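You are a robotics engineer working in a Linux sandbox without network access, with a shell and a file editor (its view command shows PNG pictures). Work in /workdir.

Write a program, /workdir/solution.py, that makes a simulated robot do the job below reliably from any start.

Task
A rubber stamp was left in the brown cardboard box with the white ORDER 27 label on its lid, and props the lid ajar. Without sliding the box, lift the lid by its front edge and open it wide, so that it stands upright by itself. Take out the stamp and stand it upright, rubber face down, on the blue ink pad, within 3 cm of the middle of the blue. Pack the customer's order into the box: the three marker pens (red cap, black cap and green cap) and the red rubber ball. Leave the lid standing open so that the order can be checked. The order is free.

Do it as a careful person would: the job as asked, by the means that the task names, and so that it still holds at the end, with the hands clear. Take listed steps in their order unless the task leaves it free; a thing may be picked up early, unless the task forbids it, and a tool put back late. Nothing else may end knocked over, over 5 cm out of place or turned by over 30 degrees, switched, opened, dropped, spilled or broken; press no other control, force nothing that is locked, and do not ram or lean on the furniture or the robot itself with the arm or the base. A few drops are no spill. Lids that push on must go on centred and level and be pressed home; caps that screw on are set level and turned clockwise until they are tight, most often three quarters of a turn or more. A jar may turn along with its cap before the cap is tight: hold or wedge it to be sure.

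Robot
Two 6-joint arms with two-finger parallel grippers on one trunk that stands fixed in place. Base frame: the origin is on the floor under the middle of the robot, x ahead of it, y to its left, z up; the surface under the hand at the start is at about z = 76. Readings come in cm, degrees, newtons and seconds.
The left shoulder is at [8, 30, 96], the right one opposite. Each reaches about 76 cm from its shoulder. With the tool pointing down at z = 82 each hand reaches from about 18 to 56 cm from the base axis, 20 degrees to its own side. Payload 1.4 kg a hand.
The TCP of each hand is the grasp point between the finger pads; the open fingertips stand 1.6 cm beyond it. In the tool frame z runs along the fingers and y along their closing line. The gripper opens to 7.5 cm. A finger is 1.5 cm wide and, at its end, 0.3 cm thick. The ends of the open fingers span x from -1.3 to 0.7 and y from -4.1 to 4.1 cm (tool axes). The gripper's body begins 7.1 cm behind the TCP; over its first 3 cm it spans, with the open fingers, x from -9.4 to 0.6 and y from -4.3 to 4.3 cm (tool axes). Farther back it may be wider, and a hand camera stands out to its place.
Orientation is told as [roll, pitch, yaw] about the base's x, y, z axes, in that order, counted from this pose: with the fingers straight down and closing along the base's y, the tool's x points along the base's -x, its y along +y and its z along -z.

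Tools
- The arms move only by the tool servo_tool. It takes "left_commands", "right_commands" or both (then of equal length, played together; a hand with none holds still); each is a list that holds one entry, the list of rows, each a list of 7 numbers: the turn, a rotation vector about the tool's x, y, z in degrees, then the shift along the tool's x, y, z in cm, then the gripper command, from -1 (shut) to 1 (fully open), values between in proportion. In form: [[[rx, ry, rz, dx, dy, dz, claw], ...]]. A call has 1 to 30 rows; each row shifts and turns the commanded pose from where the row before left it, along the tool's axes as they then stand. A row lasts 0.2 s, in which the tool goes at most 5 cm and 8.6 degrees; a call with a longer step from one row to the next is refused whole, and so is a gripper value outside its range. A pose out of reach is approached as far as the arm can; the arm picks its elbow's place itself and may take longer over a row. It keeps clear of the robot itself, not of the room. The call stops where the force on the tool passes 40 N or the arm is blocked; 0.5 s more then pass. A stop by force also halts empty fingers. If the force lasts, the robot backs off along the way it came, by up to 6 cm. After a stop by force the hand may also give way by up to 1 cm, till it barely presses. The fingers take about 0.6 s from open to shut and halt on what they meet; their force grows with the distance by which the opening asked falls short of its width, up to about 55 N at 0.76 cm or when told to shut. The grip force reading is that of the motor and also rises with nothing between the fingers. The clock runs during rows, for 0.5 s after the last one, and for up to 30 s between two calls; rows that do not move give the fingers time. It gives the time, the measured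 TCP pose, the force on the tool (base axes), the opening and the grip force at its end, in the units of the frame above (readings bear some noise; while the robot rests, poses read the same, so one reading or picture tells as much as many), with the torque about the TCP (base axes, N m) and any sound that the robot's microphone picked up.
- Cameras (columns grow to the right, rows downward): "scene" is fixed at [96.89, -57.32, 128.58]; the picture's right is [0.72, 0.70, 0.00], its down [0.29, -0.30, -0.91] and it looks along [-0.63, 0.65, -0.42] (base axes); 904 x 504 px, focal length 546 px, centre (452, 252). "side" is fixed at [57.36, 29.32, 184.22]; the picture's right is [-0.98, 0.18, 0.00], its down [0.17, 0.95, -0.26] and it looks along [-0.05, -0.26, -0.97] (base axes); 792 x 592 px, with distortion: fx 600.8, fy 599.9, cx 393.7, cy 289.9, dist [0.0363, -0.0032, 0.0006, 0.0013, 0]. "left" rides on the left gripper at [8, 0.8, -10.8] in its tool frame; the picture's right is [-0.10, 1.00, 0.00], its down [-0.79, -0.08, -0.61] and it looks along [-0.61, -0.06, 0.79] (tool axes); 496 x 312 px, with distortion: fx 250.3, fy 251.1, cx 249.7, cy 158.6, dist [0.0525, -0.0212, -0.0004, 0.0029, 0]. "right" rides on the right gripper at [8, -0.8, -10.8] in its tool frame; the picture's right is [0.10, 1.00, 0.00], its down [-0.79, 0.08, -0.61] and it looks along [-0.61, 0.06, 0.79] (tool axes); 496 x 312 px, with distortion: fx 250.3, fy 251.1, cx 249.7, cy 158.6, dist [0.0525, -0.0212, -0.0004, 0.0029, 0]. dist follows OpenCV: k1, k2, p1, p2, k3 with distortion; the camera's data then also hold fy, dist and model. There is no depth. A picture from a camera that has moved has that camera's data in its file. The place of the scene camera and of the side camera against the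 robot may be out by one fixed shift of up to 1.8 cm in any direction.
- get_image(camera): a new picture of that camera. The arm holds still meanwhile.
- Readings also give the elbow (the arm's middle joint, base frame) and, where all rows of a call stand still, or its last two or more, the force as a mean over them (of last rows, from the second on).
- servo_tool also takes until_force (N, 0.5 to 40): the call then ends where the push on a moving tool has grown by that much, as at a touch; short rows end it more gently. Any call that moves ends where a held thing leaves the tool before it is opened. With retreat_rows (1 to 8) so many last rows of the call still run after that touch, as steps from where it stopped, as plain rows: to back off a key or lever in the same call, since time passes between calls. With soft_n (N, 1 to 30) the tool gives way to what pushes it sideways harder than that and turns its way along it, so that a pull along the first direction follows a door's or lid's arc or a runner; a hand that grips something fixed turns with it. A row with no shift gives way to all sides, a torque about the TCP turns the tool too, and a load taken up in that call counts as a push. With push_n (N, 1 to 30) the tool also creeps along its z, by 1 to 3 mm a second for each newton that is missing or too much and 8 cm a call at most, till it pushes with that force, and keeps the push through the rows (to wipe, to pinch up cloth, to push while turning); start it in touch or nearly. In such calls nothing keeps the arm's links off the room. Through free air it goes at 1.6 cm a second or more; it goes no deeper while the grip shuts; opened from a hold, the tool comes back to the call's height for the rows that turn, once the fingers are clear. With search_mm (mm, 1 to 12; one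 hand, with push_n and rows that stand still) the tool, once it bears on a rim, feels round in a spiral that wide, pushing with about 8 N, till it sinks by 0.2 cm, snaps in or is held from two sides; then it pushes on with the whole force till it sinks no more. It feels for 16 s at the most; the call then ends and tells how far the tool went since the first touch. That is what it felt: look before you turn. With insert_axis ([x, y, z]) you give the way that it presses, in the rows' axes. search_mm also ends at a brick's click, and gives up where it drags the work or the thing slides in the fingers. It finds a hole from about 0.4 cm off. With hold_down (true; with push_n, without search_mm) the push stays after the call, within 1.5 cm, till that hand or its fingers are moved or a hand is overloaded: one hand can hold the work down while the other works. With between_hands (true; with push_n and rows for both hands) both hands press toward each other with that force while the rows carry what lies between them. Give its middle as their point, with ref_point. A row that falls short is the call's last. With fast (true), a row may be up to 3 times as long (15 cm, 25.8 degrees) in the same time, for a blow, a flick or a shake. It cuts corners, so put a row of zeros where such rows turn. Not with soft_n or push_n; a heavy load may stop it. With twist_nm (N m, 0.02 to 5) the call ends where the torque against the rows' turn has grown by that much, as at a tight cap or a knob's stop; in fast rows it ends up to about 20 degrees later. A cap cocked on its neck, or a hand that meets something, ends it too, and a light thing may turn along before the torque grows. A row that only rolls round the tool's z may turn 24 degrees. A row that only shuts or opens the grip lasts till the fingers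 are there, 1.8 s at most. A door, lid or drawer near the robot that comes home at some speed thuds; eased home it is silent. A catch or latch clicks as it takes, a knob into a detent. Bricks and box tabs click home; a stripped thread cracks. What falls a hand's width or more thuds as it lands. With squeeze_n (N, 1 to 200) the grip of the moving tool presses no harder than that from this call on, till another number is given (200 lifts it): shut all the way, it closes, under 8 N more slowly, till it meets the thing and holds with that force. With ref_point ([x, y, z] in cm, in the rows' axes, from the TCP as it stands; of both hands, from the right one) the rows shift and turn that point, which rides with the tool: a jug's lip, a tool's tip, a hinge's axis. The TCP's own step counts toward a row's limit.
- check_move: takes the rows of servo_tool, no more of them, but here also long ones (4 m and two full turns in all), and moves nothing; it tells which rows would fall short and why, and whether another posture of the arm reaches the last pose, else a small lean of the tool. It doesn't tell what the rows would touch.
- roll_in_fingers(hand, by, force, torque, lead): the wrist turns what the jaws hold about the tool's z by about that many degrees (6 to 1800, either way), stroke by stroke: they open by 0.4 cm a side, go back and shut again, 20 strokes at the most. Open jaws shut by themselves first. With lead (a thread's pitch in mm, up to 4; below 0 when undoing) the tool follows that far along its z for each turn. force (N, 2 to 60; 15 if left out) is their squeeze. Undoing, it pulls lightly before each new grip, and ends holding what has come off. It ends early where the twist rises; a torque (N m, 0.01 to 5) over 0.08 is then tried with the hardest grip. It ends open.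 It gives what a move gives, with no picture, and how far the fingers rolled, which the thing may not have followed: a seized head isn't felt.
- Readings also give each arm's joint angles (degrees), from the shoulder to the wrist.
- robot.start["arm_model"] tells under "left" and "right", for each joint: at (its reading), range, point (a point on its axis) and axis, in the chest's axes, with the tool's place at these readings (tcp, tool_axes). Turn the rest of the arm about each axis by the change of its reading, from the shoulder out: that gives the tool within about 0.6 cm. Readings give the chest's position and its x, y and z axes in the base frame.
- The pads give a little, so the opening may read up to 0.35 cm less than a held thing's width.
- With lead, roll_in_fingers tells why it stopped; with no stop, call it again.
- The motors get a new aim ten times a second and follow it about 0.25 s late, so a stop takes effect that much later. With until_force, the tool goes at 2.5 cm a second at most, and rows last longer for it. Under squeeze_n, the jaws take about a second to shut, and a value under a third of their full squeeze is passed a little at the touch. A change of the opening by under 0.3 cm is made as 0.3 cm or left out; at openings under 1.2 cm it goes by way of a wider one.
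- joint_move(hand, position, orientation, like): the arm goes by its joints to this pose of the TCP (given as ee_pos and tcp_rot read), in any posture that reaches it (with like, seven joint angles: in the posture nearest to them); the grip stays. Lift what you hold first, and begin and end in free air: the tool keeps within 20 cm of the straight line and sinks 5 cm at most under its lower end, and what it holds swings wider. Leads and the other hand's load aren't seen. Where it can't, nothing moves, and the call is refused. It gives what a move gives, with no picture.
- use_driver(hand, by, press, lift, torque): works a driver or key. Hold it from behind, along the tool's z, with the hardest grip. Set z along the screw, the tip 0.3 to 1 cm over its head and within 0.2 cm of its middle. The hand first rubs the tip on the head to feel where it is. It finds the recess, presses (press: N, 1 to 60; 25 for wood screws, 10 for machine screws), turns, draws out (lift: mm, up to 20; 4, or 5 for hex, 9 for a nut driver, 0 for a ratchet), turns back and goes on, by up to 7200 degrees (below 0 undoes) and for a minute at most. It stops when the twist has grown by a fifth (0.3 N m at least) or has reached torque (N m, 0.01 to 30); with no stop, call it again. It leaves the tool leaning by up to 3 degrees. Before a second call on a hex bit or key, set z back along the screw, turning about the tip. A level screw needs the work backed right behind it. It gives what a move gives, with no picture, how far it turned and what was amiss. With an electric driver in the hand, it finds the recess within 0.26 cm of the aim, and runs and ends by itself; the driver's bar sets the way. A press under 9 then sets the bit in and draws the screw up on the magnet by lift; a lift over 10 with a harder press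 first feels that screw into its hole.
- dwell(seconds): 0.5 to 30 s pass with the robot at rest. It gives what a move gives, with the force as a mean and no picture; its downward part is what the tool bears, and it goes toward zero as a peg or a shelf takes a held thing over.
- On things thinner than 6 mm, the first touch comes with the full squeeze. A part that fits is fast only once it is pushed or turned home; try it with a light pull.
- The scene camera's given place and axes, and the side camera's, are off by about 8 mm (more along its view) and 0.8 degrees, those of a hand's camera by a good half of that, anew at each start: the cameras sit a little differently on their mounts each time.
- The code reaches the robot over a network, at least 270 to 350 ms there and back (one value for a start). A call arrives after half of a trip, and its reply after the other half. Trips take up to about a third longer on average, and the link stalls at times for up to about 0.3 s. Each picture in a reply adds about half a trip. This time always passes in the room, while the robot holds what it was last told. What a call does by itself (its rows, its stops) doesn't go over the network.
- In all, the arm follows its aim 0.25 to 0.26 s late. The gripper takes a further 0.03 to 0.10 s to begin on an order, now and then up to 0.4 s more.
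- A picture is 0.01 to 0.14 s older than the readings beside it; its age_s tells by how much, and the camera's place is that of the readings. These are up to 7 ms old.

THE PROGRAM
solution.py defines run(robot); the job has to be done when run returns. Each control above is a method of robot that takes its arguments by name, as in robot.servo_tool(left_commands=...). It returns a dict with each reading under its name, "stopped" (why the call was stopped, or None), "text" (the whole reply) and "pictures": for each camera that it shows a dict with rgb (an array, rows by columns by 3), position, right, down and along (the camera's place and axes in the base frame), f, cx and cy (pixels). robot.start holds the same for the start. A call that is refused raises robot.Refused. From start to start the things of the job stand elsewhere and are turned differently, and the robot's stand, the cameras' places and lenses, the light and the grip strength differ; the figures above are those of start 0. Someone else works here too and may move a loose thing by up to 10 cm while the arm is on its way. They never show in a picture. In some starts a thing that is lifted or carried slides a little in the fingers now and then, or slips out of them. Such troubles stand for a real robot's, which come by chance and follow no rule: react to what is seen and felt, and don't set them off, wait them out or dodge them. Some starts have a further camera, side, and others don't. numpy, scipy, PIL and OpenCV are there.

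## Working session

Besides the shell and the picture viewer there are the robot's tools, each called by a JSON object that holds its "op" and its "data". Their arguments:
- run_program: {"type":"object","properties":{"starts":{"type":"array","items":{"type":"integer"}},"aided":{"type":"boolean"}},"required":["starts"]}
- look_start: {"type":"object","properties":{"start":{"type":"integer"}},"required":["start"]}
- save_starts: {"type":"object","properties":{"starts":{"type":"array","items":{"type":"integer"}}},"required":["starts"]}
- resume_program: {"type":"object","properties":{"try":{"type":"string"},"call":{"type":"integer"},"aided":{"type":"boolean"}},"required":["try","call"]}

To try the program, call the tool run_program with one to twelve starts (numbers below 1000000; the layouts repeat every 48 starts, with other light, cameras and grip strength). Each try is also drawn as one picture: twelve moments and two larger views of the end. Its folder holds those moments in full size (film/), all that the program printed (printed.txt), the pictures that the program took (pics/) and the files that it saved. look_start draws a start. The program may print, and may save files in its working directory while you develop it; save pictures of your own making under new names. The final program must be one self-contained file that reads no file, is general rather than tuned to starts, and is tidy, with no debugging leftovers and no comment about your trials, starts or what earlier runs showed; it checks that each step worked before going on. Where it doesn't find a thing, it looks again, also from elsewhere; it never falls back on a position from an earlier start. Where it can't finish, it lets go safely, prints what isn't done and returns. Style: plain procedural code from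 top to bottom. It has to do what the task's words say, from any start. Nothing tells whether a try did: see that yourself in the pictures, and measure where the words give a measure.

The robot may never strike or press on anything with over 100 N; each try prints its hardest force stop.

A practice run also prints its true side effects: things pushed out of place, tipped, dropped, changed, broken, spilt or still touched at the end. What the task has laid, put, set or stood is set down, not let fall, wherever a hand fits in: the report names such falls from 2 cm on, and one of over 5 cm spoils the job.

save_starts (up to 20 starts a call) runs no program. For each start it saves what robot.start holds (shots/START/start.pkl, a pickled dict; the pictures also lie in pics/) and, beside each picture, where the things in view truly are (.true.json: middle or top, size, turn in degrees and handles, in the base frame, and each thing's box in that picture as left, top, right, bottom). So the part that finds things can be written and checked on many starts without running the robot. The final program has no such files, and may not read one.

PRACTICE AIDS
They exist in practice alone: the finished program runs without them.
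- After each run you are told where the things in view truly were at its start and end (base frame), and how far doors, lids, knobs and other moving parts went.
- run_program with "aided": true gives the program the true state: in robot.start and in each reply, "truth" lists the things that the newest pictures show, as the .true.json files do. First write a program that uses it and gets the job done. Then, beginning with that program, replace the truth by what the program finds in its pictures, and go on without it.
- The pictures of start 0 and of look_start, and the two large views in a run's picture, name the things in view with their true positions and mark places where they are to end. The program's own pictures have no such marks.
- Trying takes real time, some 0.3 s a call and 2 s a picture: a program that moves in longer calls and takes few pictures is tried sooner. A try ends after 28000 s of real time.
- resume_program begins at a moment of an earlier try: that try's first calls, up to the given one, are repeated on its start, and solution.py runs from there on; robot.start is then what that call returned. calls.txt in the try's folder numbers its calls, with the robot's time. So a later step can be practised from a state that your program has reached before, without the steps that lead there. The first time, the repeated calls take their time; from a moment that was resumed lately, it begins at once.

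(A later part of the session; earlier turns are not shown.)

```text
truly, at the end (base frame, cm): box lid middle [82.6, -10.0, 87.6], turned to 96.1 degrees (shut 0.0, open 98.0); rubber stamp middle [57.1, 30.3, 81.3], turned -16.0 degrees; ink pad top [57.4, 30.0, 77.4], turned 1.0 degrees; marker pen middle [62.3, -14.8, 77.1], turned -2.0 degrees; order box tray top [65.0, -10.0, 76.2], turned 0.0 degrees; marker pen middle [65.8, -10.9, 77.1], turned -175.0 degrees; marker pen middle [64.2, -8.1, 77.1], turned 5.0 degrees; rubber ball middle [61.0, -4.2, 78.4], turned 76.0 degrees; ink pad middle [57.3, 33.6, 76.8], turned 1.0 degrees; box lid middle [51.9, -64.4, 93.6], turned to -0.0 degrees (shut 0.0, open 98.0); box lid middle [52.1, -65.3, 100.1], turned to -0.0 degrees (shut 0.0, open 98.0); takeaway box middle [51.6, -64.4, 91.8], turned 177.0 degrees; takeaway box middle [51.7, -65.3, 98.2], turned 176.0 degrees; takeaway box middle [51.3, -63.4, 111.1], turned 176.0 degrees; box lid middle [52.0, -65.3, 87.2], turned to -0.0 degrees (shut 0.0, open 98.0); box lid middle [51.6, -63.4, 112.9], turned to -0.0 degrees (shut 0.0, open 98.0)
truly, parts that move: box lid turns from 0 (shut) to 98 (open) degrees: 7.7 at the start, 7.7 to 7.7 on the way, 7.7 at the end; lid right flap turns from 73 (shut) to 0 (open) degrees: 0 at the start, 0 to 0 on the way, 0 at the end; lid right flap turns from 73 (shut) to 0 (open) degrees: 0 at the start, 0 to 0 on the way, 0 at the end; lid right back tab turns from 88 (shut) to 0 (open) degrees: 0 at the start, 0 to 0 on the way, 0 at the end; lid right back tab turns from 88 (shut) to 0 (open) degrees: 0 at the start, 0 to 0 on the way, 0 at the end; lid right corner tab turns from 85 (shut) to 0 (open) degrees: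 0 at the start, 0 to 0 on the way, 0 at the end; lid right corner tab turns from 85 (shut) to 0 (open) degrees: 0 at the start, 0 to 0 on the way, 0 at the end; box lid turns from 0 (shut) to 98 (open) degrees: -0 at the start, -0 to -0 on the way, -0 at the end
The lid stands open, the stamp is on the pad and the order is packed.

start 280: the program ran to its end; ended at 589 s after 222 calls; force stops 0; side effects: none; picture: runs/042_start280/film.png
truly, at the start (base frame, cm): box lid middle [60.3, -10.0, 82.3], turned to 7.7 degrees (shut 0.0, open 98.0); ink pad top [48.3, 37.4, 77.4], turned -173.0 degrees; marker pen middle [42.0, 12.0, 76.9], turned 0.0 degrees; marker pen middle [52.0, 14.0, 76.9], turned -115.0 degrees; marker pen middle [46.0, -30.0, 76.9], turned 0.0 degrees; rubber ball middle [42.2, 21.4, 78.2], turned -72.0 degrees; ink pad middle [48.7, 33.8, 76.8], turned -173.0 degrees; lid right flap middle [62.8, 25.9, 76.1], turned to 0.0 degrees (shut 73.0, open 0.0); lid right flap middle [63.3, 25.4, 76.3], turned to 0.0 degrees (shut 73.0, open 0.0); lid right back tab middle [63.1, 40.7, 76.1], turned to 0.0 degrees (shut 88.0, open 0.0); lid right back tab middle [63.4, 40.2, 76.3], turned to 0.0 degrees (shut 88.0, open 0.0); order box middle [59.9, -10.0, 78.9], turned 0.0 degrees; lid right corner tab middle [62.7, 12.3, 76.1], turned to 0.0 degrees (shut 85.0, open 0.0); lid right corner tab middle [63.3, 11.8, 76.3], turned to 0.0 degrees (shut 85.0, open 0.0); box lid middle [46.9, -64.4, 93.6], turned to -0.0 degrees (shut 0.0, open 98.0); box lid middle [47.0, -65.3, 87.2], turned to -0.0 degrees (shut 0.0, open 98.0)
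truly, at the end (base frame, cm): box lid middle [77.0, -10.0, 87.9], turned to 93.5 degrees (shut 0.0, open 98.0); rubber stamp middle [48.6, 37.7, 81.3], turned 5.0 degrees; ink pad top [48.3, 37.4, 77.4], turned -173.0 degrees; marker pen middle [57.7, -14.9, 77.1], turned 1.0 degrees; order box tray top [60.0, -10.0, 76.2], turned 0.0 degrees; marker pen middle [57.6, -7.6, 77.1], turned 175.0 degrees; marker pen middle [57.4, -11.8, 77.0], turned -1.0 degrees; rubber ball middle [61.1, -4.0, 78.4], turned -101.0 degrees; ink pad middle [48.7, 33.8, 76.8], turned -173.0 degrees; box lid middle [46.9, -64.4, 93.6], turned to -0.0 degrees (shut 0.0, open 98.0); box lid middle [47.1, -65.3, 100.1], turned to -0.0 degrees (shut 0.0, open 98.0); takeaway box middle [46.6, -64.4, 91.8], turned 177.0 degrees; box lid middle [47.0, -65.3, 87.2], turned to -0.0 degrees (shut 0.0, open 98.0); box lid middle [46.6, -63.4, 112.9], turned to -0.0 degrees (shut 0.0, open 98.0); order box middle [59.9, -10.0, 78.9], turned 0.0 degrees; box lid middle [47.2, -64.6, 80.8], turned to -0.0 degrees (shut 0.0, open 98.0)
truly, parts that move: box lid turns from 0 (shut) to 98 (open) degrees: 7.7 at the start, 7.7 to 93.9 on the way, 93.5 at the end; lid right flap turns from 73 (shut) to 0 (open) degrees: 0 at the start, 0 to 0 on the way, 0 at the end; lid right flap turns from 73 (shut) to 0 (open) degrees: 0 at the start, 0 to 0 on the way, 0 at the end; lid right back tab turns from 88 (shut) to 0 (open) degrees: 0 at the start, 0 to 0 on the way, 0 at the end; lid right back tab turns from 88 (shut) to 0 (open) degrees: 0 at the start, 0 to 0 on the way, 0 at the end; lid right corner tab turns from 85 (shut) to 0 (open) degrees: 0 at the start, 0 to 0 on the way, 0 at the end;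 lid right corner tab turns from 85 (shut) to 0 (open) degrees: 0 at the start, 0 to 0 on the way, 0 at the end; box lid turns from 0 (shut) to 98 (open) degrees: -0 at the start, -0 to -0 on the way, -0 at the end
The lid stands open, the stamp is on the pad and the order is packed.

start 281: the program ran to its end; ended at 569 s after 213 calls; force stops 0; side effects: none; picture: runs/042_start281/film.png
truly, at the start (base frame, cm): box lid middle [55.3, -10.0, 82.3], turned to 7.7 degrees (shut 0.0, open 98.0); ink pad top [50.4, 44.7, 77.4], turned 152.0 degrees; marker pen middle [37.0, 12.0, 76.9], turned 0.0 degrees; marker pen middle [47.0, 14.0, 76.9], turned -115.0 degrees; marker pen middle [41.0, -30.0, 76.9], turned 0.0 degrees; rubber ball middle [37.9, 23.5, 78.2], turned 63.0 degrees; ink pad middle [48.7, 41.5, 76.8], turned 152.0 degrees; lid right flap middle [57.8, 25.9, 76.1], turned to 0.0 degrees (shut 73.0, open 0.0); lid right flap middle [58.3, 25.4, 76.3], turned to 0.0 degrees (shut 73.0, open 0.0); lid right back tab middle [58.4, 40.2, 76.3], turned to 0.0 degrees (shut 88.0, open 0.0); lid right back tab middle [58.1, 40.7, 76.1], turned to 0.0 degrees (shut 88.0, open 0.0); order box middle [54.9, -10.0, 78.9], turned 0.0 degrees; lid right corner tab middle [57.7, 12.3, 76.1], turned to 0.0 degrees (shut 85.0, open 0.0); lid right corner tab middle [58.3, 11.8, 76.3], turned to 0.0 degrees (shut 85.0, open 0.0); tray right flap middle [59.0, 56.0, 76.3], turned to -0.0 degrees (shut 90.0, open 0.0); tray right flap middle [58.8, 56.5, 76.1], turned to 0.0 degrees (shut 90.0, open 0.0)
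truly, at the end (base frame, cm): box lid middle [72.1, -10.0, 87.8], turned to 93.7 degrees (shut 0.0, open 98.0); rubber stamp middle [50.8, 44.9, 81.3], turned -30.0 degrees; ink pad top [50.4, 44.7, 77.4], turned 152.0 degrees; marker pen middle [51.8, -11.3, 77.1], turned -2.0 degrees; order box tray top [55.0, -10.0, 76.2], turned 0.0 degrees; marker pen middle [52.4, -14.5, 77.1], turned -178.0 degrees; marker pen middle [54.4, -8.0, 77.1], turned -1.0 degrees; rubber ball middle [50.7, -4.3, 78.4], turned 68.0 degrees; ink pad middle [48.7, 41.5, 76.8], turned 152.0 degrees; box lid middle [41.9, -64.4, 93.6], turned to -0.0 degrees (shut 0.0, open 98.0); box lid middle [42.1, -65.3, 100.1], turned to -0.0 degrees (shut 0.0, open 98.0); box lid middle [42.0, -65.3, 87.2], turned to -0.0 degrees (shut 0.0, open 98.0); box lid middle [41.6, -63.4, 112.9], turned to -0.0 degrees (shut 0.0, open 98.0); order box middle [55.0, -10.0, 78.9], turned 0.0 degrees; lid right back tab middle [58.1, 40.7, 76.1], turned to 0.0 degrees (shut 88.0, open 0.0); takeaway box middle [41.7, -65.3, 85.3], turned 178.0 degrees
truly, parts that move: box lid turns from 0 (shut) to 98 (open) degrees: 7.7 at the start, 7.7 to 96 on the way, 93.7 at the end; lid right flap turns from 73 (shut) to 0 (open) degrees: 0 at the start, 0 to 0 on the way, 0 at the end; lid right flap turns from 73 (shut) to 0 (open) degrees: 0 at the start, 0 to 0 on the way, 0 at the end; lid right back tab turns from 88 (shut) to 0 (open) degrees: 0 at the start, 0 to 0 on the way, 0 at the end; lid right back tab turns from 88 (shut) to 0 (open) degrees: 0 at the start, 0 to 0 on the way, 0 at the end; lid right corner tab turns from 85 (shut) to 0 (open) degrees: 0 at the start, 0 to 0 on the way, 0 at the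 end; lid right corner tab turns from 85 (shut) to 0 (open) degrees: 0 at the start, 0 to 0 on the way, 0 at the end; tray right flap turns from 90 (shut) to 0 (open) degrees: -0 at the start, -0 to -0 on the way, -0 at the end
The lid stands open, the stamp is on the pad and the order is packed.

start 282: the program ran to its end; ended at 605 s after 222 calls; force stops 0; side effects: none; picture: runs/042_start282/film.png
truly, at the start (base frame, cm): box lid middle [60.3, -15.0, 82.3], turned to 7.7 degrees (shut 0.0, open 98.0); ink pad top [52.4, 33.0, 77.4], turned 90.0 degrees; marker pen middle [42.0, 7.0, 76.9], turned 0.0 degrees; marker pen middle [52.0, 9.0, 76.9], turned -115.0 degrees; marker pen middle [46.0, -35.0, 76.9], turned 0.0 degrees; rubber ball middle [36.6, 16.9, 78.2], turned -76.0 degrees; ink pad middle [48.8, 33.0, 76.8], turned 90.0 degrees; order box middle [59.9, -15.0, 78.9], turned 0.0 degrees; lid right back tab middle [63.1, 35.7, 76.1], turned to 0.0 degrees (shut 88.0, open 0.0); lid right back tab middle [63.4, 35.2, 76.3], turned to 0.0 degrees (shut 88.0, open 0.0); lid right flap middle [62.8, 20.9, 76.1], turned to 0.0 degrees (shut 73.0, open 0.0); lid right flap middle [63.3, 20.4, 76.3], turned to 0.0 degrees (shut 73.0, open 0.0); tray right flap middle [64.0, 51.0, 76.3], turned to -0.0 degrees (shut 90.0, open 0.0); tray right flap middle [63.8, 51.5, 76.1], turned to 0.0 degrees (shut 90.0, open 0.0); lid right corner tab middle [62.7, 7.3, 76.1], turned to 0.0 degrees (shut 85.0, open 0.0); lid right corner tab middle [63.3, 6.8, 76.3], turned to 0.0 degrees (shut 85.0, open 0.0)
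truly, at the end (base frame, cm): box lid middle [77.4, -15.0, 87.7], turned to 95.4 degrees (shut 0.0, open 98.0); rubber stamp middle [52.7, 33.1, 81.3], turned -76.0 degrees; ink pad top [52.4, 33.0, 77.4], turned 90.0 degrees; marker pen middle [56.7, -19.9, 77.1], turned 1.0 degrees; order box tray top [60.0, -15.0, 76.2], turned 0.0 degrees; marker pen middle [59.9, -12.8, 77.1], turned -180.0 degrees; marker pen middle [58.2, -16.4, 77.2], turned 1.0 degrees; rubber ball middle [55.1, -8.5, 78.4], turned -48.0 degrees; ink pad middle [48.8, 33.0, 76.8], turned 90.0 degrees; order box middle [60.0, -15.0, 78.9], turned 0.0 degrees; box lid middle [46.9, -69.4, 93.6], turned to -0.0 degrees (shut 0.0, open 98.0); box lid middle [47.1, -70.3, 100.1], turned to -0.0 degrees (shut 0.0, open 98.0); takeaway box middle [46.6, -69.4, 91.8], turned 177.0 degrees; takeaway box middle [46.3, -68.4, 111.1], turned 176.0 degrees; takeaway box middle [46.7, -70.3, 98.2], turned 176.0 degrees; box lid middle [46.6, -68.4, 112.9], turned to -0.0 degrees (shut 0.0, open 98.0)
truly, parts that move: box lid turns from 0 (shut) to 98 (open) degrees: 7.7 at the start, 7.7 to 96.7 on the way, 95.4 at the end; lid right back tab turns from 88 (shut) to 0 (open) degrees: 0 at the start, 0 to 0 on the way, 0 at the end; lid right back tab turns from 88 (shut) to 0 (open) degrees: 0 at the start, 0 to 0 on the way, 0 at the end; lid right flap turns from 73 (shut) to 0 (open) degrees: 0 at the start, 0 to 0 on the way, 0 at the end; lid right flap turns from 73 (shut) to 0 (open) degrees: 0 at the start, 0 to 0 on the way, 0 at the end; tray right flap turns from 90 (shut) to 0 (open) degrees: -0 at the start, -0 to -0 on the way, -0 at the end; tray right flap turns from 90 (shut) to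 0 (open) degrees: 0 at the start, 0 to 0 on the way, 0 at the end; lid right corner tab turns from 85 (shut) to 0 (open) degrees: 0 at the start, 0 to 0 on the way, 0 at the end
The lid stands open, the stamp is on the pad and the order is packed.

start 283: the program ran to its end; ended at 610 s after 217 calls; force stops 0; side effects: none; picture: runs/042_start283/film.png
truly, at the start (base frame, cm): box lid middle [60.3, -5.0, 82.3], turned to 7.7 degrees (shut 0.0, open 98.0); ink pad top [47.1, 43.6, 77.4], turned -155.0 degrees; marker pen middle [42.0, 17.0, 76.9], turned 0.0 degrees; marker pen middle [52.0, 19.0, 76.9], turned -115.0 degrees; marker pen middle [46.0, -25.0, 76.9], turned 0.0 degrees; rubber ball middle [36.0, 35.1, 78.2], turned -23.0 degrees; ink pad middle [48.6, 40.3, 76.8], turned -155.0 degrees; lid right flap middle [62.8, 30.9, 76.1], turned to 0.0 degrees (shut 73.0, open 0.0); lid right flap middle [63.3, 30.4, 76.3], turned to 0.0 degrees (shut 73.0, open 0.0); lid right corner tab middle [62.7, 17.3, 76.1], turned to 0.0 degrees (shut 85.0, open 0.0); lid right corner tab middle [63.3, 16.8, 76.3], turned to 0.0 degrees (shut 85.0, open 0.0); box lid middle [46.9, -59.4, 93.6], turned to -0.0 degrees (shut 0.0, open 98.0); box lid middle [47.0, -60.3, 87.2], turned to -0.0 degrees (shut 0.0, open 98.0); lid right back tab middle [63.4, 45.2, 76.3], turned to 0.0 degrees (shut 88.0, open 0.0); lid right back tab middle [63.1, 45.7, 76.1], turned to 0.0 degrees (shut 88.0, open 0.0); box lid middle [47.2, -59.6, 80.8], turned to -0.0 degrees (shut 0.0, open 98.0)
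truly, at the end (base frame, cm): box lid middle [77.4, -5.0, 87.7], turned to 95.3 degrees (shut 0.0, open 98.0); rubber stamp middle [47.2, 43.6, 81.3], turned 11.0 degrees; ink pad top [47.1, 43.6, 77.4], turned -155.0 degrees; marker pen middle [59.4, -6.1, 77.1], turned 0.0 degrees; order box tray top [60.0, -5.0, 76.2], turned 0.0 degrees; marker pen middle [59.8, -9.6, 77.1], turned -178.0 degrees; marker pen middle [57.7, -3.0, 77.1], turned 0.0 degrees; rubber ball middle [57.6, 1.7, 78.4], turned -22.0 degrees; ink pad middle [48.6, 40.3, 76.8], turned -155.0 degrees; box lid middle [46.9, -59.4, 93.6], turned to -0.0 degrees (shut 0.0, open 98.0); box lid middle [47.1, -60.3, 100.1], turned to -0.0 degrees (shut 0.0, open 98.0); takeaway box middle [46.7, -60.3, 98.2], turned 176.0 degrees; takeaway box middle [46.3, -58.4, 111.1], turned 176.0 degrees; box lid middle [47.0, -60.3, 87.2], turned to -0.0 degrees (shut 0.0, open 98.0); box lid middle [46.8, -60.8, 106.5], turned to -0.0 degrees (shut 0.0, open 98.0); box lid middle [46.6, -58.4, 112.9], turned to -0.0 degrees (shut 0.0, open 98.0)
truly, parts that move: box lid turns from 0 (shut) to 98 (open) degrees: 7.7 at the start, 7.7 to 95.9 on the way, 95.3 at the end; lid right flap turns from 73 (shut) to 0 (open) degrees: 0 at the start, 0 to 0 on the way, 0 at the end; lid right flap turns from 73 (shut) to 0 (open) degrees: 0 at the start, 0 to 0 on the way, 0 at the end; lid right corner tab turns from 85 (shut) to 0 (open) degrees: 0 at the start, 0 to 0 on the way, 0 at the end; lid right corner tab turns from 85 (shut) to 0 (open) degrees: 0 at the start, 0 to 0 on the way, 0 at the end; box lid turns from 0 (shut) to 98 (open) degrees: -0 at the start, -0 to -0 on the way, -0 at the end; box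 lid turns from 0 (shut) to 98 (open) degrees: -0 at the start, -0 to -0 on the way, -0 at the end; lid right back tab turns from 88 (shut) to 0 (open) degrees: 0 at the start, 0 to 0 on the way, 0 at the end
The lid stands open, the stamp is on the pad and the order is packed.

start 284: the program ran to its end; ended at 571 s after 206 calls; force stops 0; side effects: none; picture: runs/042_start284/film.png
truly, at the start (base frame, cm): box lid middle [60.3, -5.0, 82.3], turned to 7.7 degrees (shut 0.0, open 98.0); ink pad top [47.9, 40.3, 77.4], turned 11.0 degrees; marker pen middle [42.0, 17.0, 76.9], turned 0.0 degrees; marker pen middle [52.0, 19.0, 76.9], turned -115.0 degrees; marker pen middle [46.0, -25.0, 76.9], turned 0.0 degrees; rubber ball middle [51.7, 30.1, 78.2], turned 84.0 degrees; ink pad middle [47.2, 43.9, 76.8], turned 11.0 degrees; lid right flap middle [62.8, 30.9, 76.1], turned to 0.0 degrees (shut 73.0, open 0.0); lid right flap middle [63.3, 30.4, 76.3], turned to 0.0 degrees (shut 73.0, open 0.0); lid right corner tab middle [62.7, 17.3, 76.1], turned to 0.0 degrees (shut 85.0, open 0.0); lid right corner tab middle [63.3, 16.8, 76.3], turned to 0.0 degrees (shut 85.0, open 0.0); lid right back tab middle [63.4, 45.2, 76.3], turned to 0.0 degrees (shut 88.0, open 0.0); lid right back tab middle [63.1, 45.7, 76.1], turned to 0.0 degrees (shut 88.0, open 0.0); box lid middle [46.9, -59.4, 93.6], turned to -0.0 degrees (shut 0.0, open 98.0); box lid middle [47.0, -60.3, 87.2], turned to -0.0 degrees (shut 0.0, open 98.0); box lid middle [47.2, -59.6, 80.8], turned to -0.0 degrees (shut 0.0, open 98.0)
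truly, at the end (base frame, cm): box lid middle [77.6, -5.0, 87.6], turned to 96.4 degrees (shut 0.0, open 98.0); rubber stamp middle [48.2, 40.5, 81.3], turned 8.0 degrees; ink pad top [47.9, 40.3, 77.4], turned 12.0 degrees; marker pen middle [56.7, -6.5, 77.1], turned 2.0 degrees; order box tray top [60.0, -5.0, 76.2], turned 0.0 degrees; marker pen middle [58.0, -2.4, 77.1], turned 177.0 degrees; marker pen middle [58.7, -10.1, 77.1], turned 0.0 degrees; rubber ball middle [59.8, 1.6, 78.4], turned -13.0 degrees; ink pad middle [47.2, 43.9, 76.8], turned 12.0 degrees; box lid middle [46.9, -59.4, 93.6], turned to -0.0 degrees (shut 0.0, open 98.0); box lid middle [47.1, -60.3, 100.1], turned to -0.0 degrees (shut 0.0, open 98.0); box lid middle [47.0, -60.3, 87.2], turned to -0.0 degrees (shut 0.0, open 98.0); box lid middle [46.8, -60.8, 106.5], turned to -0.0 degrees (shut 0.0, open 98.0); box lid middle [46.6, -58.4, 112.9], turned to -0.0 degrees (shut 0.0, open 98.0); box lid middle [47.2, -59.6, 80.8], turned to -0.0 degrees (shut 0.0, open 98.0); takeaway box middle [46.4, -57.7, 117.5], turned 177.0 degrees
truly, parts that move: box lid turns from 0 (shut) to 98 (open) degrees: 7.7 at the start, 7.7 to 96.8 on the way, 96.4 at the end; lid right flap turns from 73 (shut) to 0 (open) degrees: 0 at the start, 0 to 0 on the way, 0 at the end; lid right flap turns from 73 (shut) to 0 (open) degrees: 0 at the start, 0 to 0 on the way, 0 at the end; lid right corner tab turns from 85 (shut) to 0 (open) degrees: 0 at the start, 0 to 0 on the way, 0 at the end; lid right corner tab turns from 85 (shut) to 0 (open) degrees: 0 at the start, 0 to 0 on the way, 0 at the end; lid right back tab turns from 88 (shut) to 0 (open) degrees: 0 at the start, 0 to 0 on the way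, 0 at the end; lid right back tab turns from 88 (shut) to 0 (open) degrees: 0 at the start, 0 to 0 on the way, 0 at the end; box lid turns from 0 (shut) to 98 (open) degrees: -0 at the start, -0 to -0 on the way, -0 at the end
The lid stands open, the stamp is on the pad and the order is packed.

start 285: the program ran to its end; ended at 632 s after 224 calls; force stops 0; side effects: none; picture: runs/042_start285/film.png
truly, at the start (base frame, cm): box lid middle [65.3, -5.0, 82.3], turned to 7.7 degrees (shut 0.0, open 98.0); ink pad top [43.8, 40.6, 77.4], turned -148.0 degrees; marker pen middle [47.0, 17.0, 76.9], turned 0.0 degrees; marker pen middle [57.0, 19.0, 76.9], turned -115.0 degrees; marker pen middle [51.0, -25.0, 76.9], turned 0.0 degrees; rubber ball middle [42.0, 24.0, 78.2], turned 47.0 degrees; ink pad middle [45.7, 37.5, 76.8], turned -148.0 degrees; lid right flap middle [67.8, 30.9, 76.1], turned to 0.0 degrees (shut 73.0, open 0.0); lid right flap middle [68.3, 30.4, 76.3], turned to 0.0 degrees (shut 73.0, open 0.0); box lid middle [51.9, -59.4, 93.6], turned to -0.0 degrees (shut 0.0, open 98.0); box lid middle [52.0, -60.3, 87.2], turned to -0.0 degrees (shut 0.0, open 98.0); box lid middle [52.2, -59.6, 80.8], turned to -0.0 degrees (shut 0.0, open 98.0); lid right corner tab middle [67.7, 17.3, 76.1], turned to 0.0 degrees (shut 85.0, open 0.0); lid right corner tab middle [68.3, 16.8, 76.3], turned to 0.0 degrees (shut 85.0, open 0.0); takeaway box middle [51.8, -59.6, 78.9], turned 176.0 degrees; lid right back tab middle [68.4, 45.2, 76.3], turned to 0.0 degrees (shut 88.0, open 0.0)
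truly, at the end (base frame, cm): box lid middle [82.5, -4.9, 87.7], turned to 95.5 degrees (shut 0.0, open 98.0); rubber stamp middle [43.8, 40.5, 81.3], turned -133.0 degrees; ink pad top [43.8, 40.6, 77.4], turned -148.0 degrees; marker pen middle [64.3, -6.4, 77.1], turned -1.0 degrees; order box tray top [65.0, -5.1, 76.2], turned 1.0 degrees; marker pen middle [62.8, -2.7, 77.1], turned -179.0 degrees; marker pen middle [62.7, -10.0, 77.1], turned 4.0 degrees; rubber ball middle [62.7, 1.5, 78.4], turned 39.0 degrees; ink pad middle [45.7, 37.5, 76.8], turned -148.0 degrees; box lid middle [51.9, -59.4, 93.6], turned to -0.0 degrees (shut 0.0, open 98.0); box lid middle [52.1, -60.3, 100.1], turned to -0.0 degrees (shut 0.0, open 98.0); takeaway box middle [51.3, -58.4, 111.1], turned 176.0 degrees; box lid middle [52.0, -60.3, 87.2], turned to -0.0 degrees (shut 0.0, open 98.0); box lid middle [51.8, -60.8, 106.5], turned to -0.0 degrees (shut 0.0, open 98.0); box lid middle [51.6, -58.4, 112.9], turned to -0.0 degrees (shut 0.0, open 98.0); takeaway box middle [51.5, -60.8, 104.6], turned 177.0 degrees
truly, parts that move: box lid turns from 0 (shut) to 98 (open) degrees: 7.7 at the start, 7.7 to 95.8 on the way, 95.5 at the end; lid right flap turns from 73 (shut) to 0 (open) degrees: 0 at the start, 0 to 0 on the way, 0 at the end; lid right flap turns from 73 (shut) to 0 (open) degrees: 0 at the start, 0 to 0 on the way, 0 at the end; box lid turns from 0 (shut) to 98 (open) degrees: -0 at the start, -0 to -0 on the way, -0 at the end; box lid turns from 0 (shut) to 98 (open) degrees: -0 at the start, -0 to -0 on the way, -0 at the end; box lid turns from 0 (shut) to 98 (open) degrees: -0 at the start, -0 to -0 on the way, -0 at the end; lid right corner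 tab turns from 85 (shut) to 0 (open) degrees: 0 at the start, 0 to 0 on the way, 0 at the end; lid right corner tab turns from 85 (shut) to 0 (open) degrees: 0 at the start, 0 to 0 on the way, 0 at the end
The lid stands open, the stamp is on the pad and the order is packed.

start 286: the program ran to its end; ended at 536 s after 211 calls; force stops 0; side effects: none; picture: runs/042_start286/film.png
truly, at the start (base frame, cm): box lid middle [60.3, -15.0, 82.3], turned to 7.7 degrees (shut 0.0, open 98.0); ink pad top [45.0, 30.0, 77.4], turned 38.0 degrees; marker pen middle [42.0, 7.0, 76.9], turned 0.0 degrees; marker pen middle [52.0, 9.0, 76.9], turned -115.0 degrees; marker pen middle [46.0, -35.0, 76.9], turned 0.0 degrees; rubber ball middle [40.3, 16.3, 78.2], turned 58.0 degrees; ink pad middle [42.8, 32.8, 76.8], turned 38.0 degrees; order box middle [59.9, -15.0, 78.9], turned 0.0 degrees; lid right back tab middle [63.1, 35.7, 76.1], turned to 0.0 degrees (shut 88.0, open 0.0); lid right back tab middle [63.4, 35.2, 76.3], turned to 0.0 degrees (shut 88.0, open 0.0); lid right flap middle [62.8, 20.9, 76.1], turned to 0.0 degrees (shut 73.0, open 0.0); lid right flap middle [63.3, 20.4, 76.3], turned to 0.0 degrees (shut 73.0, open 0.0); tray right flap middle [64.0, 51.0, 76.3], turned to -0.0 degrees (shut 90.0, open 0.0); lid right corner tab middle [62.7, 7.3, 76.1], turned to 0.0 degrees (shut 85.0, open 0.0); tray right flap middle [63.8, 51.5, 76.1], turned to 0.0 degrees (shut 90.0, open 0.0); lid right corner tab middle [63.3, 6.8, 76.3], turned to 0.0 degrees (shut 85.0, open 0.0)
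truly, at the end (base frame, cm): box lid middle [77.8, -15.0, 87.5], turned to 97.2 degrees (shut 0.0, open 98.0); rubber stamp middle [45.1, 30.1, 81.3], turned -114.0 degrees; ink pad top [45.0, 30.0, 77.4], turned 38.0 degrees; marker pen middle [58.2, -16.5, 77.1], turned 1.0 degrees; order box tray top [60.0, -15.0, 76.2], turned 0.0 degrees; marker pen middle [58.3, -19.8, 77.1], turned -178.0 degrees; marker pen middle [57.8, -13.0, 77.1], turned -5.0 degrees; rubber ball middle [59.5, -8.9, 78.4], turned 97.0 degrees; ink pad middle [42.8, 32.8, 76.8], turned 38.0 degrees; order box middle [60.0, -15.0, 78.9], turned 0.0 degrees; box lid middle [46.9, -69.4, 93.6], turned to -0.0 degrees (shut 0.0, open 98.0); box lid middle [47.1, -70.3, 100.1], turned to -0.0 degrees (shut 0.0, open 98.0); takeaway box middle [46.6, -69.4, 91.8], turned 177.0 degrees; lid right back tab middle [63.1, 35.7, 76.1], turned to 0.0 degrees (shut 88.0, open 0.0); lid right back tab middle [63.4, 35.2, 76.3], turned to 0.0 degrees (shut 88.0, open 0.0); box lid middle [47.0, -70.3, 87.2], turned to -0.0 degrees (shut 0.0, open 98.0)
truly, parts that move: box lid turns from 0 (shut) to 98 (open) degrees: 7.7 at the start, 7.7 to 97.6 on the way, 97.2 at the end; lid right back tab turns from 88 (shut) to 0 (open) degrees: 0 at the start, 0 to 0 on the way, 0 at the end; lid right back tab turns from 88 (shut) to 0 (open) degrees: 0 at the start, 0 to 0 on the way, 0 at the end; lid right flap turns from 73 (shut) to 0 (open) degrees: 0 at the start, 0 to 0 on the way, 0 at the end; lid right flap turns from 73 (shut) to 0 (open) degrees: 0 at the start, 0 to 0 on the way, 0 at the end; tray right flap turns from 90 (shut) to 0 (open) degrees: -0 at the start, -0 to -0 on the way,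 -0 at the end; lid right corner tab turns from 85 (shut) to 0 (open) degrees: 0 at the start, 0 to 0 on the way, 0 at the end; tray right flap turns from 90 (shut) to 0 (open) degrees: 0 at the start, 0 to 0 on the way, 0 at the end
The lid stands open, the stamp is on the pad and the order is packed.

start 287: the program ran to its end; ended at 625 s after 234 calls; force stops 0; side effects: none; picture: runs/042_start287/film.png
truly, at the start (base frame, cm): box lid middle [60.3, -10.0, 82.3], turned to 7.7 degrees (shut 0.0, open 98.0); ink pad top [38.7, 38.0, 77.4], turned -129.0 degrees; marker pen middle [42.0, 12.0, 76.9], turned 0.0 degrees; marker pen middle [52.0, 14.0, 76.9], turned -115.0 degrees; marker pen middle [46.0, -30.0, 76.9], turned 0.0 degrees; rubber ball middle [38.7, 17.0, 78.2], turned 82.0 degrees; ink pad middle [41.5, 35.7, 76.8], turned -129.0 degrees; lid right flap middle [62.8, 25.9, 76.1], turned to 0.0 degrees (shut 73.0, open 0.0); lid right flap middle [63.3, 25.4, 76.3], turned to 0.0 degrees (shut 73.0, open 0.0); lid right back tab middle [63.4, 40.2, 76.3], turned to 0.0 degrees (shut 88.0, open 0.0); lid right back tab middle [63.1, 40.7, 76.1], turned to 0.0 degrees (shut 88.0, open 0.0); order box middle [59.9, -10.0, 78.9], turned 0.0 degrees; lid right corner tab middle [62.7, 12.3, 76.1], turned to 0.0 degrees (shut 85.0, open 0.0); lid right corner tab middle [63.3, 11.8, 76.3], turned to 0.0 degrees (shut 85.0, open 0.0); box lid middle [46.9, -64.4, 93.6], turned to -0.0 degrees (shut 0.0, open 98.0); box lid middle [47.0, -65.3, 87.2], turned to -0.0 degrees (shut 0.0, open 98.0)
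truly, at the end (base frame, cm): box lid middle [78.0, -10.0, 87.4], turned to 97.8 degrees (shut 0.0, open 98.0); rubber stamp middle [39.1, 38.2, 81.3], turned 40.0 degrees; ink pad top [38.7, 38.0, 77.4], turned -129.0 degrees; marker pen middle [61.3, -14.5, 77.1], turned 0.0 degrees; order box tray top [60.1, -10.1, 76.2], turned 1.0 degrees; marker pen middle [57.3, -7.4, 77.1], turned -175.0 degrees; marker pen middle [58.4, -11.1, 77.1], turned -1.0 degrees; rubber ball middle [59.0, -3.7, 78.4], turned 78.0 degrees; ink pad middle [41.5, 35.7, 76.8], turned -129.0 degrees; box lid middle [46.9, -64.4, 93.6], turned to -0.0 degrees (shut 0.0, open 98.0); box lid middle [47.1, -65.3, 100.1], turned to -0.0 degrees (shut 0.0, open 98.0); takeaway box middle [46.7, -65.3, 98.2], turned 176.0 degrees; box lid middle [47.0, -65.3, 87.2], turned to -0.0 degrees (shut 0.0, open 98.0); box lid middle [46.8, -65.8, 106.5], turned to -0.0 degrees (shut 0.0, open 98.0); box lid middle [46.6, -63.4, 112.9], turned to -0.0 degrees (shut 0.0, open 98.0); takeaway box middle [46.5, -65.8, 104.6], turned 177.0 degrees
truly, parts that move: box lid turns from 0 (shut) to 98 (open) degrees: 7.7 at the start, 7.7 to 7.7 on the way, 7.7 at the end; lid right flap turns from 73 (shut) to 0 (open) degrees: 0 at the start, 0 to 0 on the way, 0 at the end; lid right flap turns from 73 (shut) to 0 (open) degrees: 0 at the start, 0 to 0 on the way, 0 at the end; lid right back tab turns from 88 (shut) to 0 (open) degrees: 0 at the start, 0 to 0 on the way, 0 at the end; lid right back tab turns from 88 (shut) to 0 (open) degrees: 0 at the start, 0 to 0 on the way, 0 at the end; lid right corner tab turns from 85 (shut) to 0 (open) degrees: 0 at the start, 0 to 0 on the way, 0 at the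 end; lid right corner tab turns from 85 (shut) to 0 (open) degrees: 0 at the start, 0 to 0 on the way, 0 at the end; box lid turns from 0 (shut) to 98 (open) degrees: -0 at the start, -0 to -0 on the way, -0 at the end
The lid stands open, the stamp is on the pad and the order is packed.
```

View /workdir/runs/042_start279/film.png

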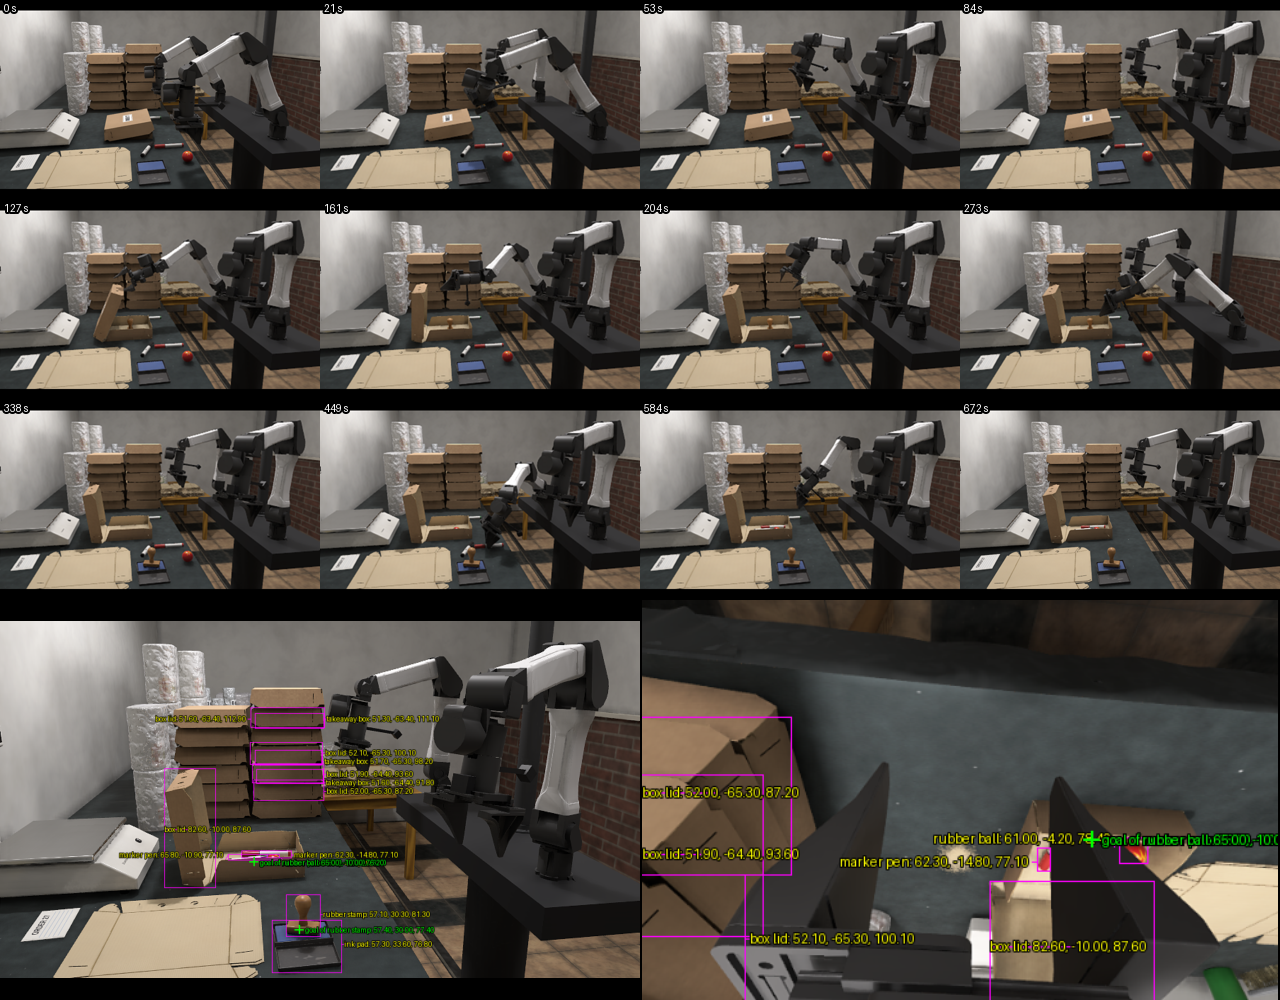

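```bash
cd /workdir && cp solution.py dev/solution_042.py && rm -rf dev/src_042 && cp -r src dev/src_042 && ls runs/042_start279 runs/042_start279/film && head -5 runs/042_start279/calls.txt && for d in runs/042_*; do echo "$d: $(wc -l < $d/calls.txt) calls; $(cat $d/printed.txt | tr '\n' '|')"; grep -i -c "slip\|left the\|thud\|drop" $d/calls.txt; done
```

```text
runs/042_start279:
calls.txt
film
film.png
pics
printed.txt
solution.py

runs/042_start279/film:
00_0s.png
01_21s.png
02_53s.png
03_84s.png
04_127s.png
05_161s.png
06_204s.png
07_273s.png
08_338s.png
09_449s.png
10_584s.png
11_672s.png
1 0.4 s get_image
2 3.3 s get_image
3 8.6 s servo_tool
4 10.9 s servo_tool
5 15.7 s servo_tool
runs/042_start275: 220 calls; The lid stands open, the stamp is on the pad and the order is packed.|
0
runs/042_start277: 222 calls; The lid stands open, the stamp is on the pad and the order is packed.|
0
runs/042_start278: 216 calls; The lid stands open, the stamp is on the pad and the order is packed.|
0
runs/042_start279: 231 calls; The lid stands open, the stamp is on the pad and the order is packed.|
0
runs/042_start280: 222 calls; The lid stands open, the stamp is on the pad and the order is packed.|
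0
runs/042_start281: 213 calls; The lid stands open, the stamp is on the pad and the order is packed.|
0
runs/042_start282: 222 calls; The lid stands open, the stamp is on the pad and the order is packed.|
0
runs/042_start283: 217 calls; The lid stands open, the stamp is on the pad and the order is packed.|
0
runs/042_start284: 206 calls; The lid stands open, the stamp is on the pad and the order is packed.|
0
runs/042_start285: 224 calls; The lid stands open, the stamp is on the pad and the order is packed.|
0
runs/042_start286: 211 calls; The lid stands open, the stamp is on the pad and the order is packed.|
0
runs/042_start287: 234 calls; The lid stands open, the stamp is on the pad and the order is packed.|
0
```

```bash
cd /workdir && python3 - <<'E'
import glob
from PIL import Image, ImageDraw
ds=sorted(glob.glob('runs/042_*'))
W,H=480,270
m=Image.new('RGB',(W*3,H*4))
for i,d in enumerate(ds):
    f=sorted(glob.glob(d+'/film/*.png'))[-1]
    im=Image.open(f).convert('RGB').resize((W,H))
    ImageDraw.Draw(im).text((4,4),d[-3:],fill=(255,255,0))
    m.paste(im,(W*(i%3),H*(i//3)))
m.save('dev/m.png')
E
grep -n "#" solution.py | head -60; grep -n -i "start [0-9]\|trial\|earlier run\|practice\|truth\|todo\|print(" solution.py
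```

```text
20:# What the program knows so far: the last reply, each hand's calibration and load, the errors of the fixed cameras,
21:# the box frame, the lid's angle, the poses of the loose things, and places that were found empty or free.
39:# ---------------------------------------------------------------- geometry
119:# ---------------------------------------------------------------- arm kinematics
123:# The elbow is kept well bent, since a nearly straight arm sags and swings.
172:# ---------------------------------------------------------------- moving the arms
173:# Plans use true poses. The readings differ from them by joint offsets and a shift of the arm's base,
174:# which are measured with the hand cameras.
286:# ---------------------------------------------------------------- keeping clear
438:# ---------------------------------------------------------------- pictures
520:# ---------------------------------------------------------------- the box and its lid
521:# Box frame: origin in the middle of the hinge, x from the front to the back, z up.
658:# ---------------------------------------------------------------- calibrating cameras and arms on the box
861:# ---------------------------------------------------------------- finding things in pictures
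862:# A shape is a list of outline samples (where the colour changes), spots of known colour, and balls that fill it.
868:# Least and greatest log(red/green), log(blue/green), log(red/blue) and log(green) of a colour.
878:# How a colour stands out from the ground: two sets of weights for the log colours, and the most that any other
879:# edge counts.
1162:# ---------------------------------------------------------------- what is in the way
1208:# ---------------------------------------------------------------- opening the lid
1209:# The open gripper lies on its side. Its lower finger lifts the front edge, then presses the inside of the lid
1210:# back to the stop, from where the fold springs back to about upright.
1386:# ---------------------------------------------------------------- planning where to grasp and where to set down
1388:# The point of the tool frame that goes to the thing's middle, the openings to choose from, the widths of a good grip
1389:# and the squeeze.
1572:# ---------------------------------------------------------------- looking round
1764:# ---------------------------------------------------------------- picking up and setting down
2002:# ---------------------------------------------------------------- the job
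34:        print('Setback:', trouble)
2129:        print('Not done:', ', '.join(undone))
2131:        print('The lid stands open, the stamp is on the pad and the order is packed.')
```

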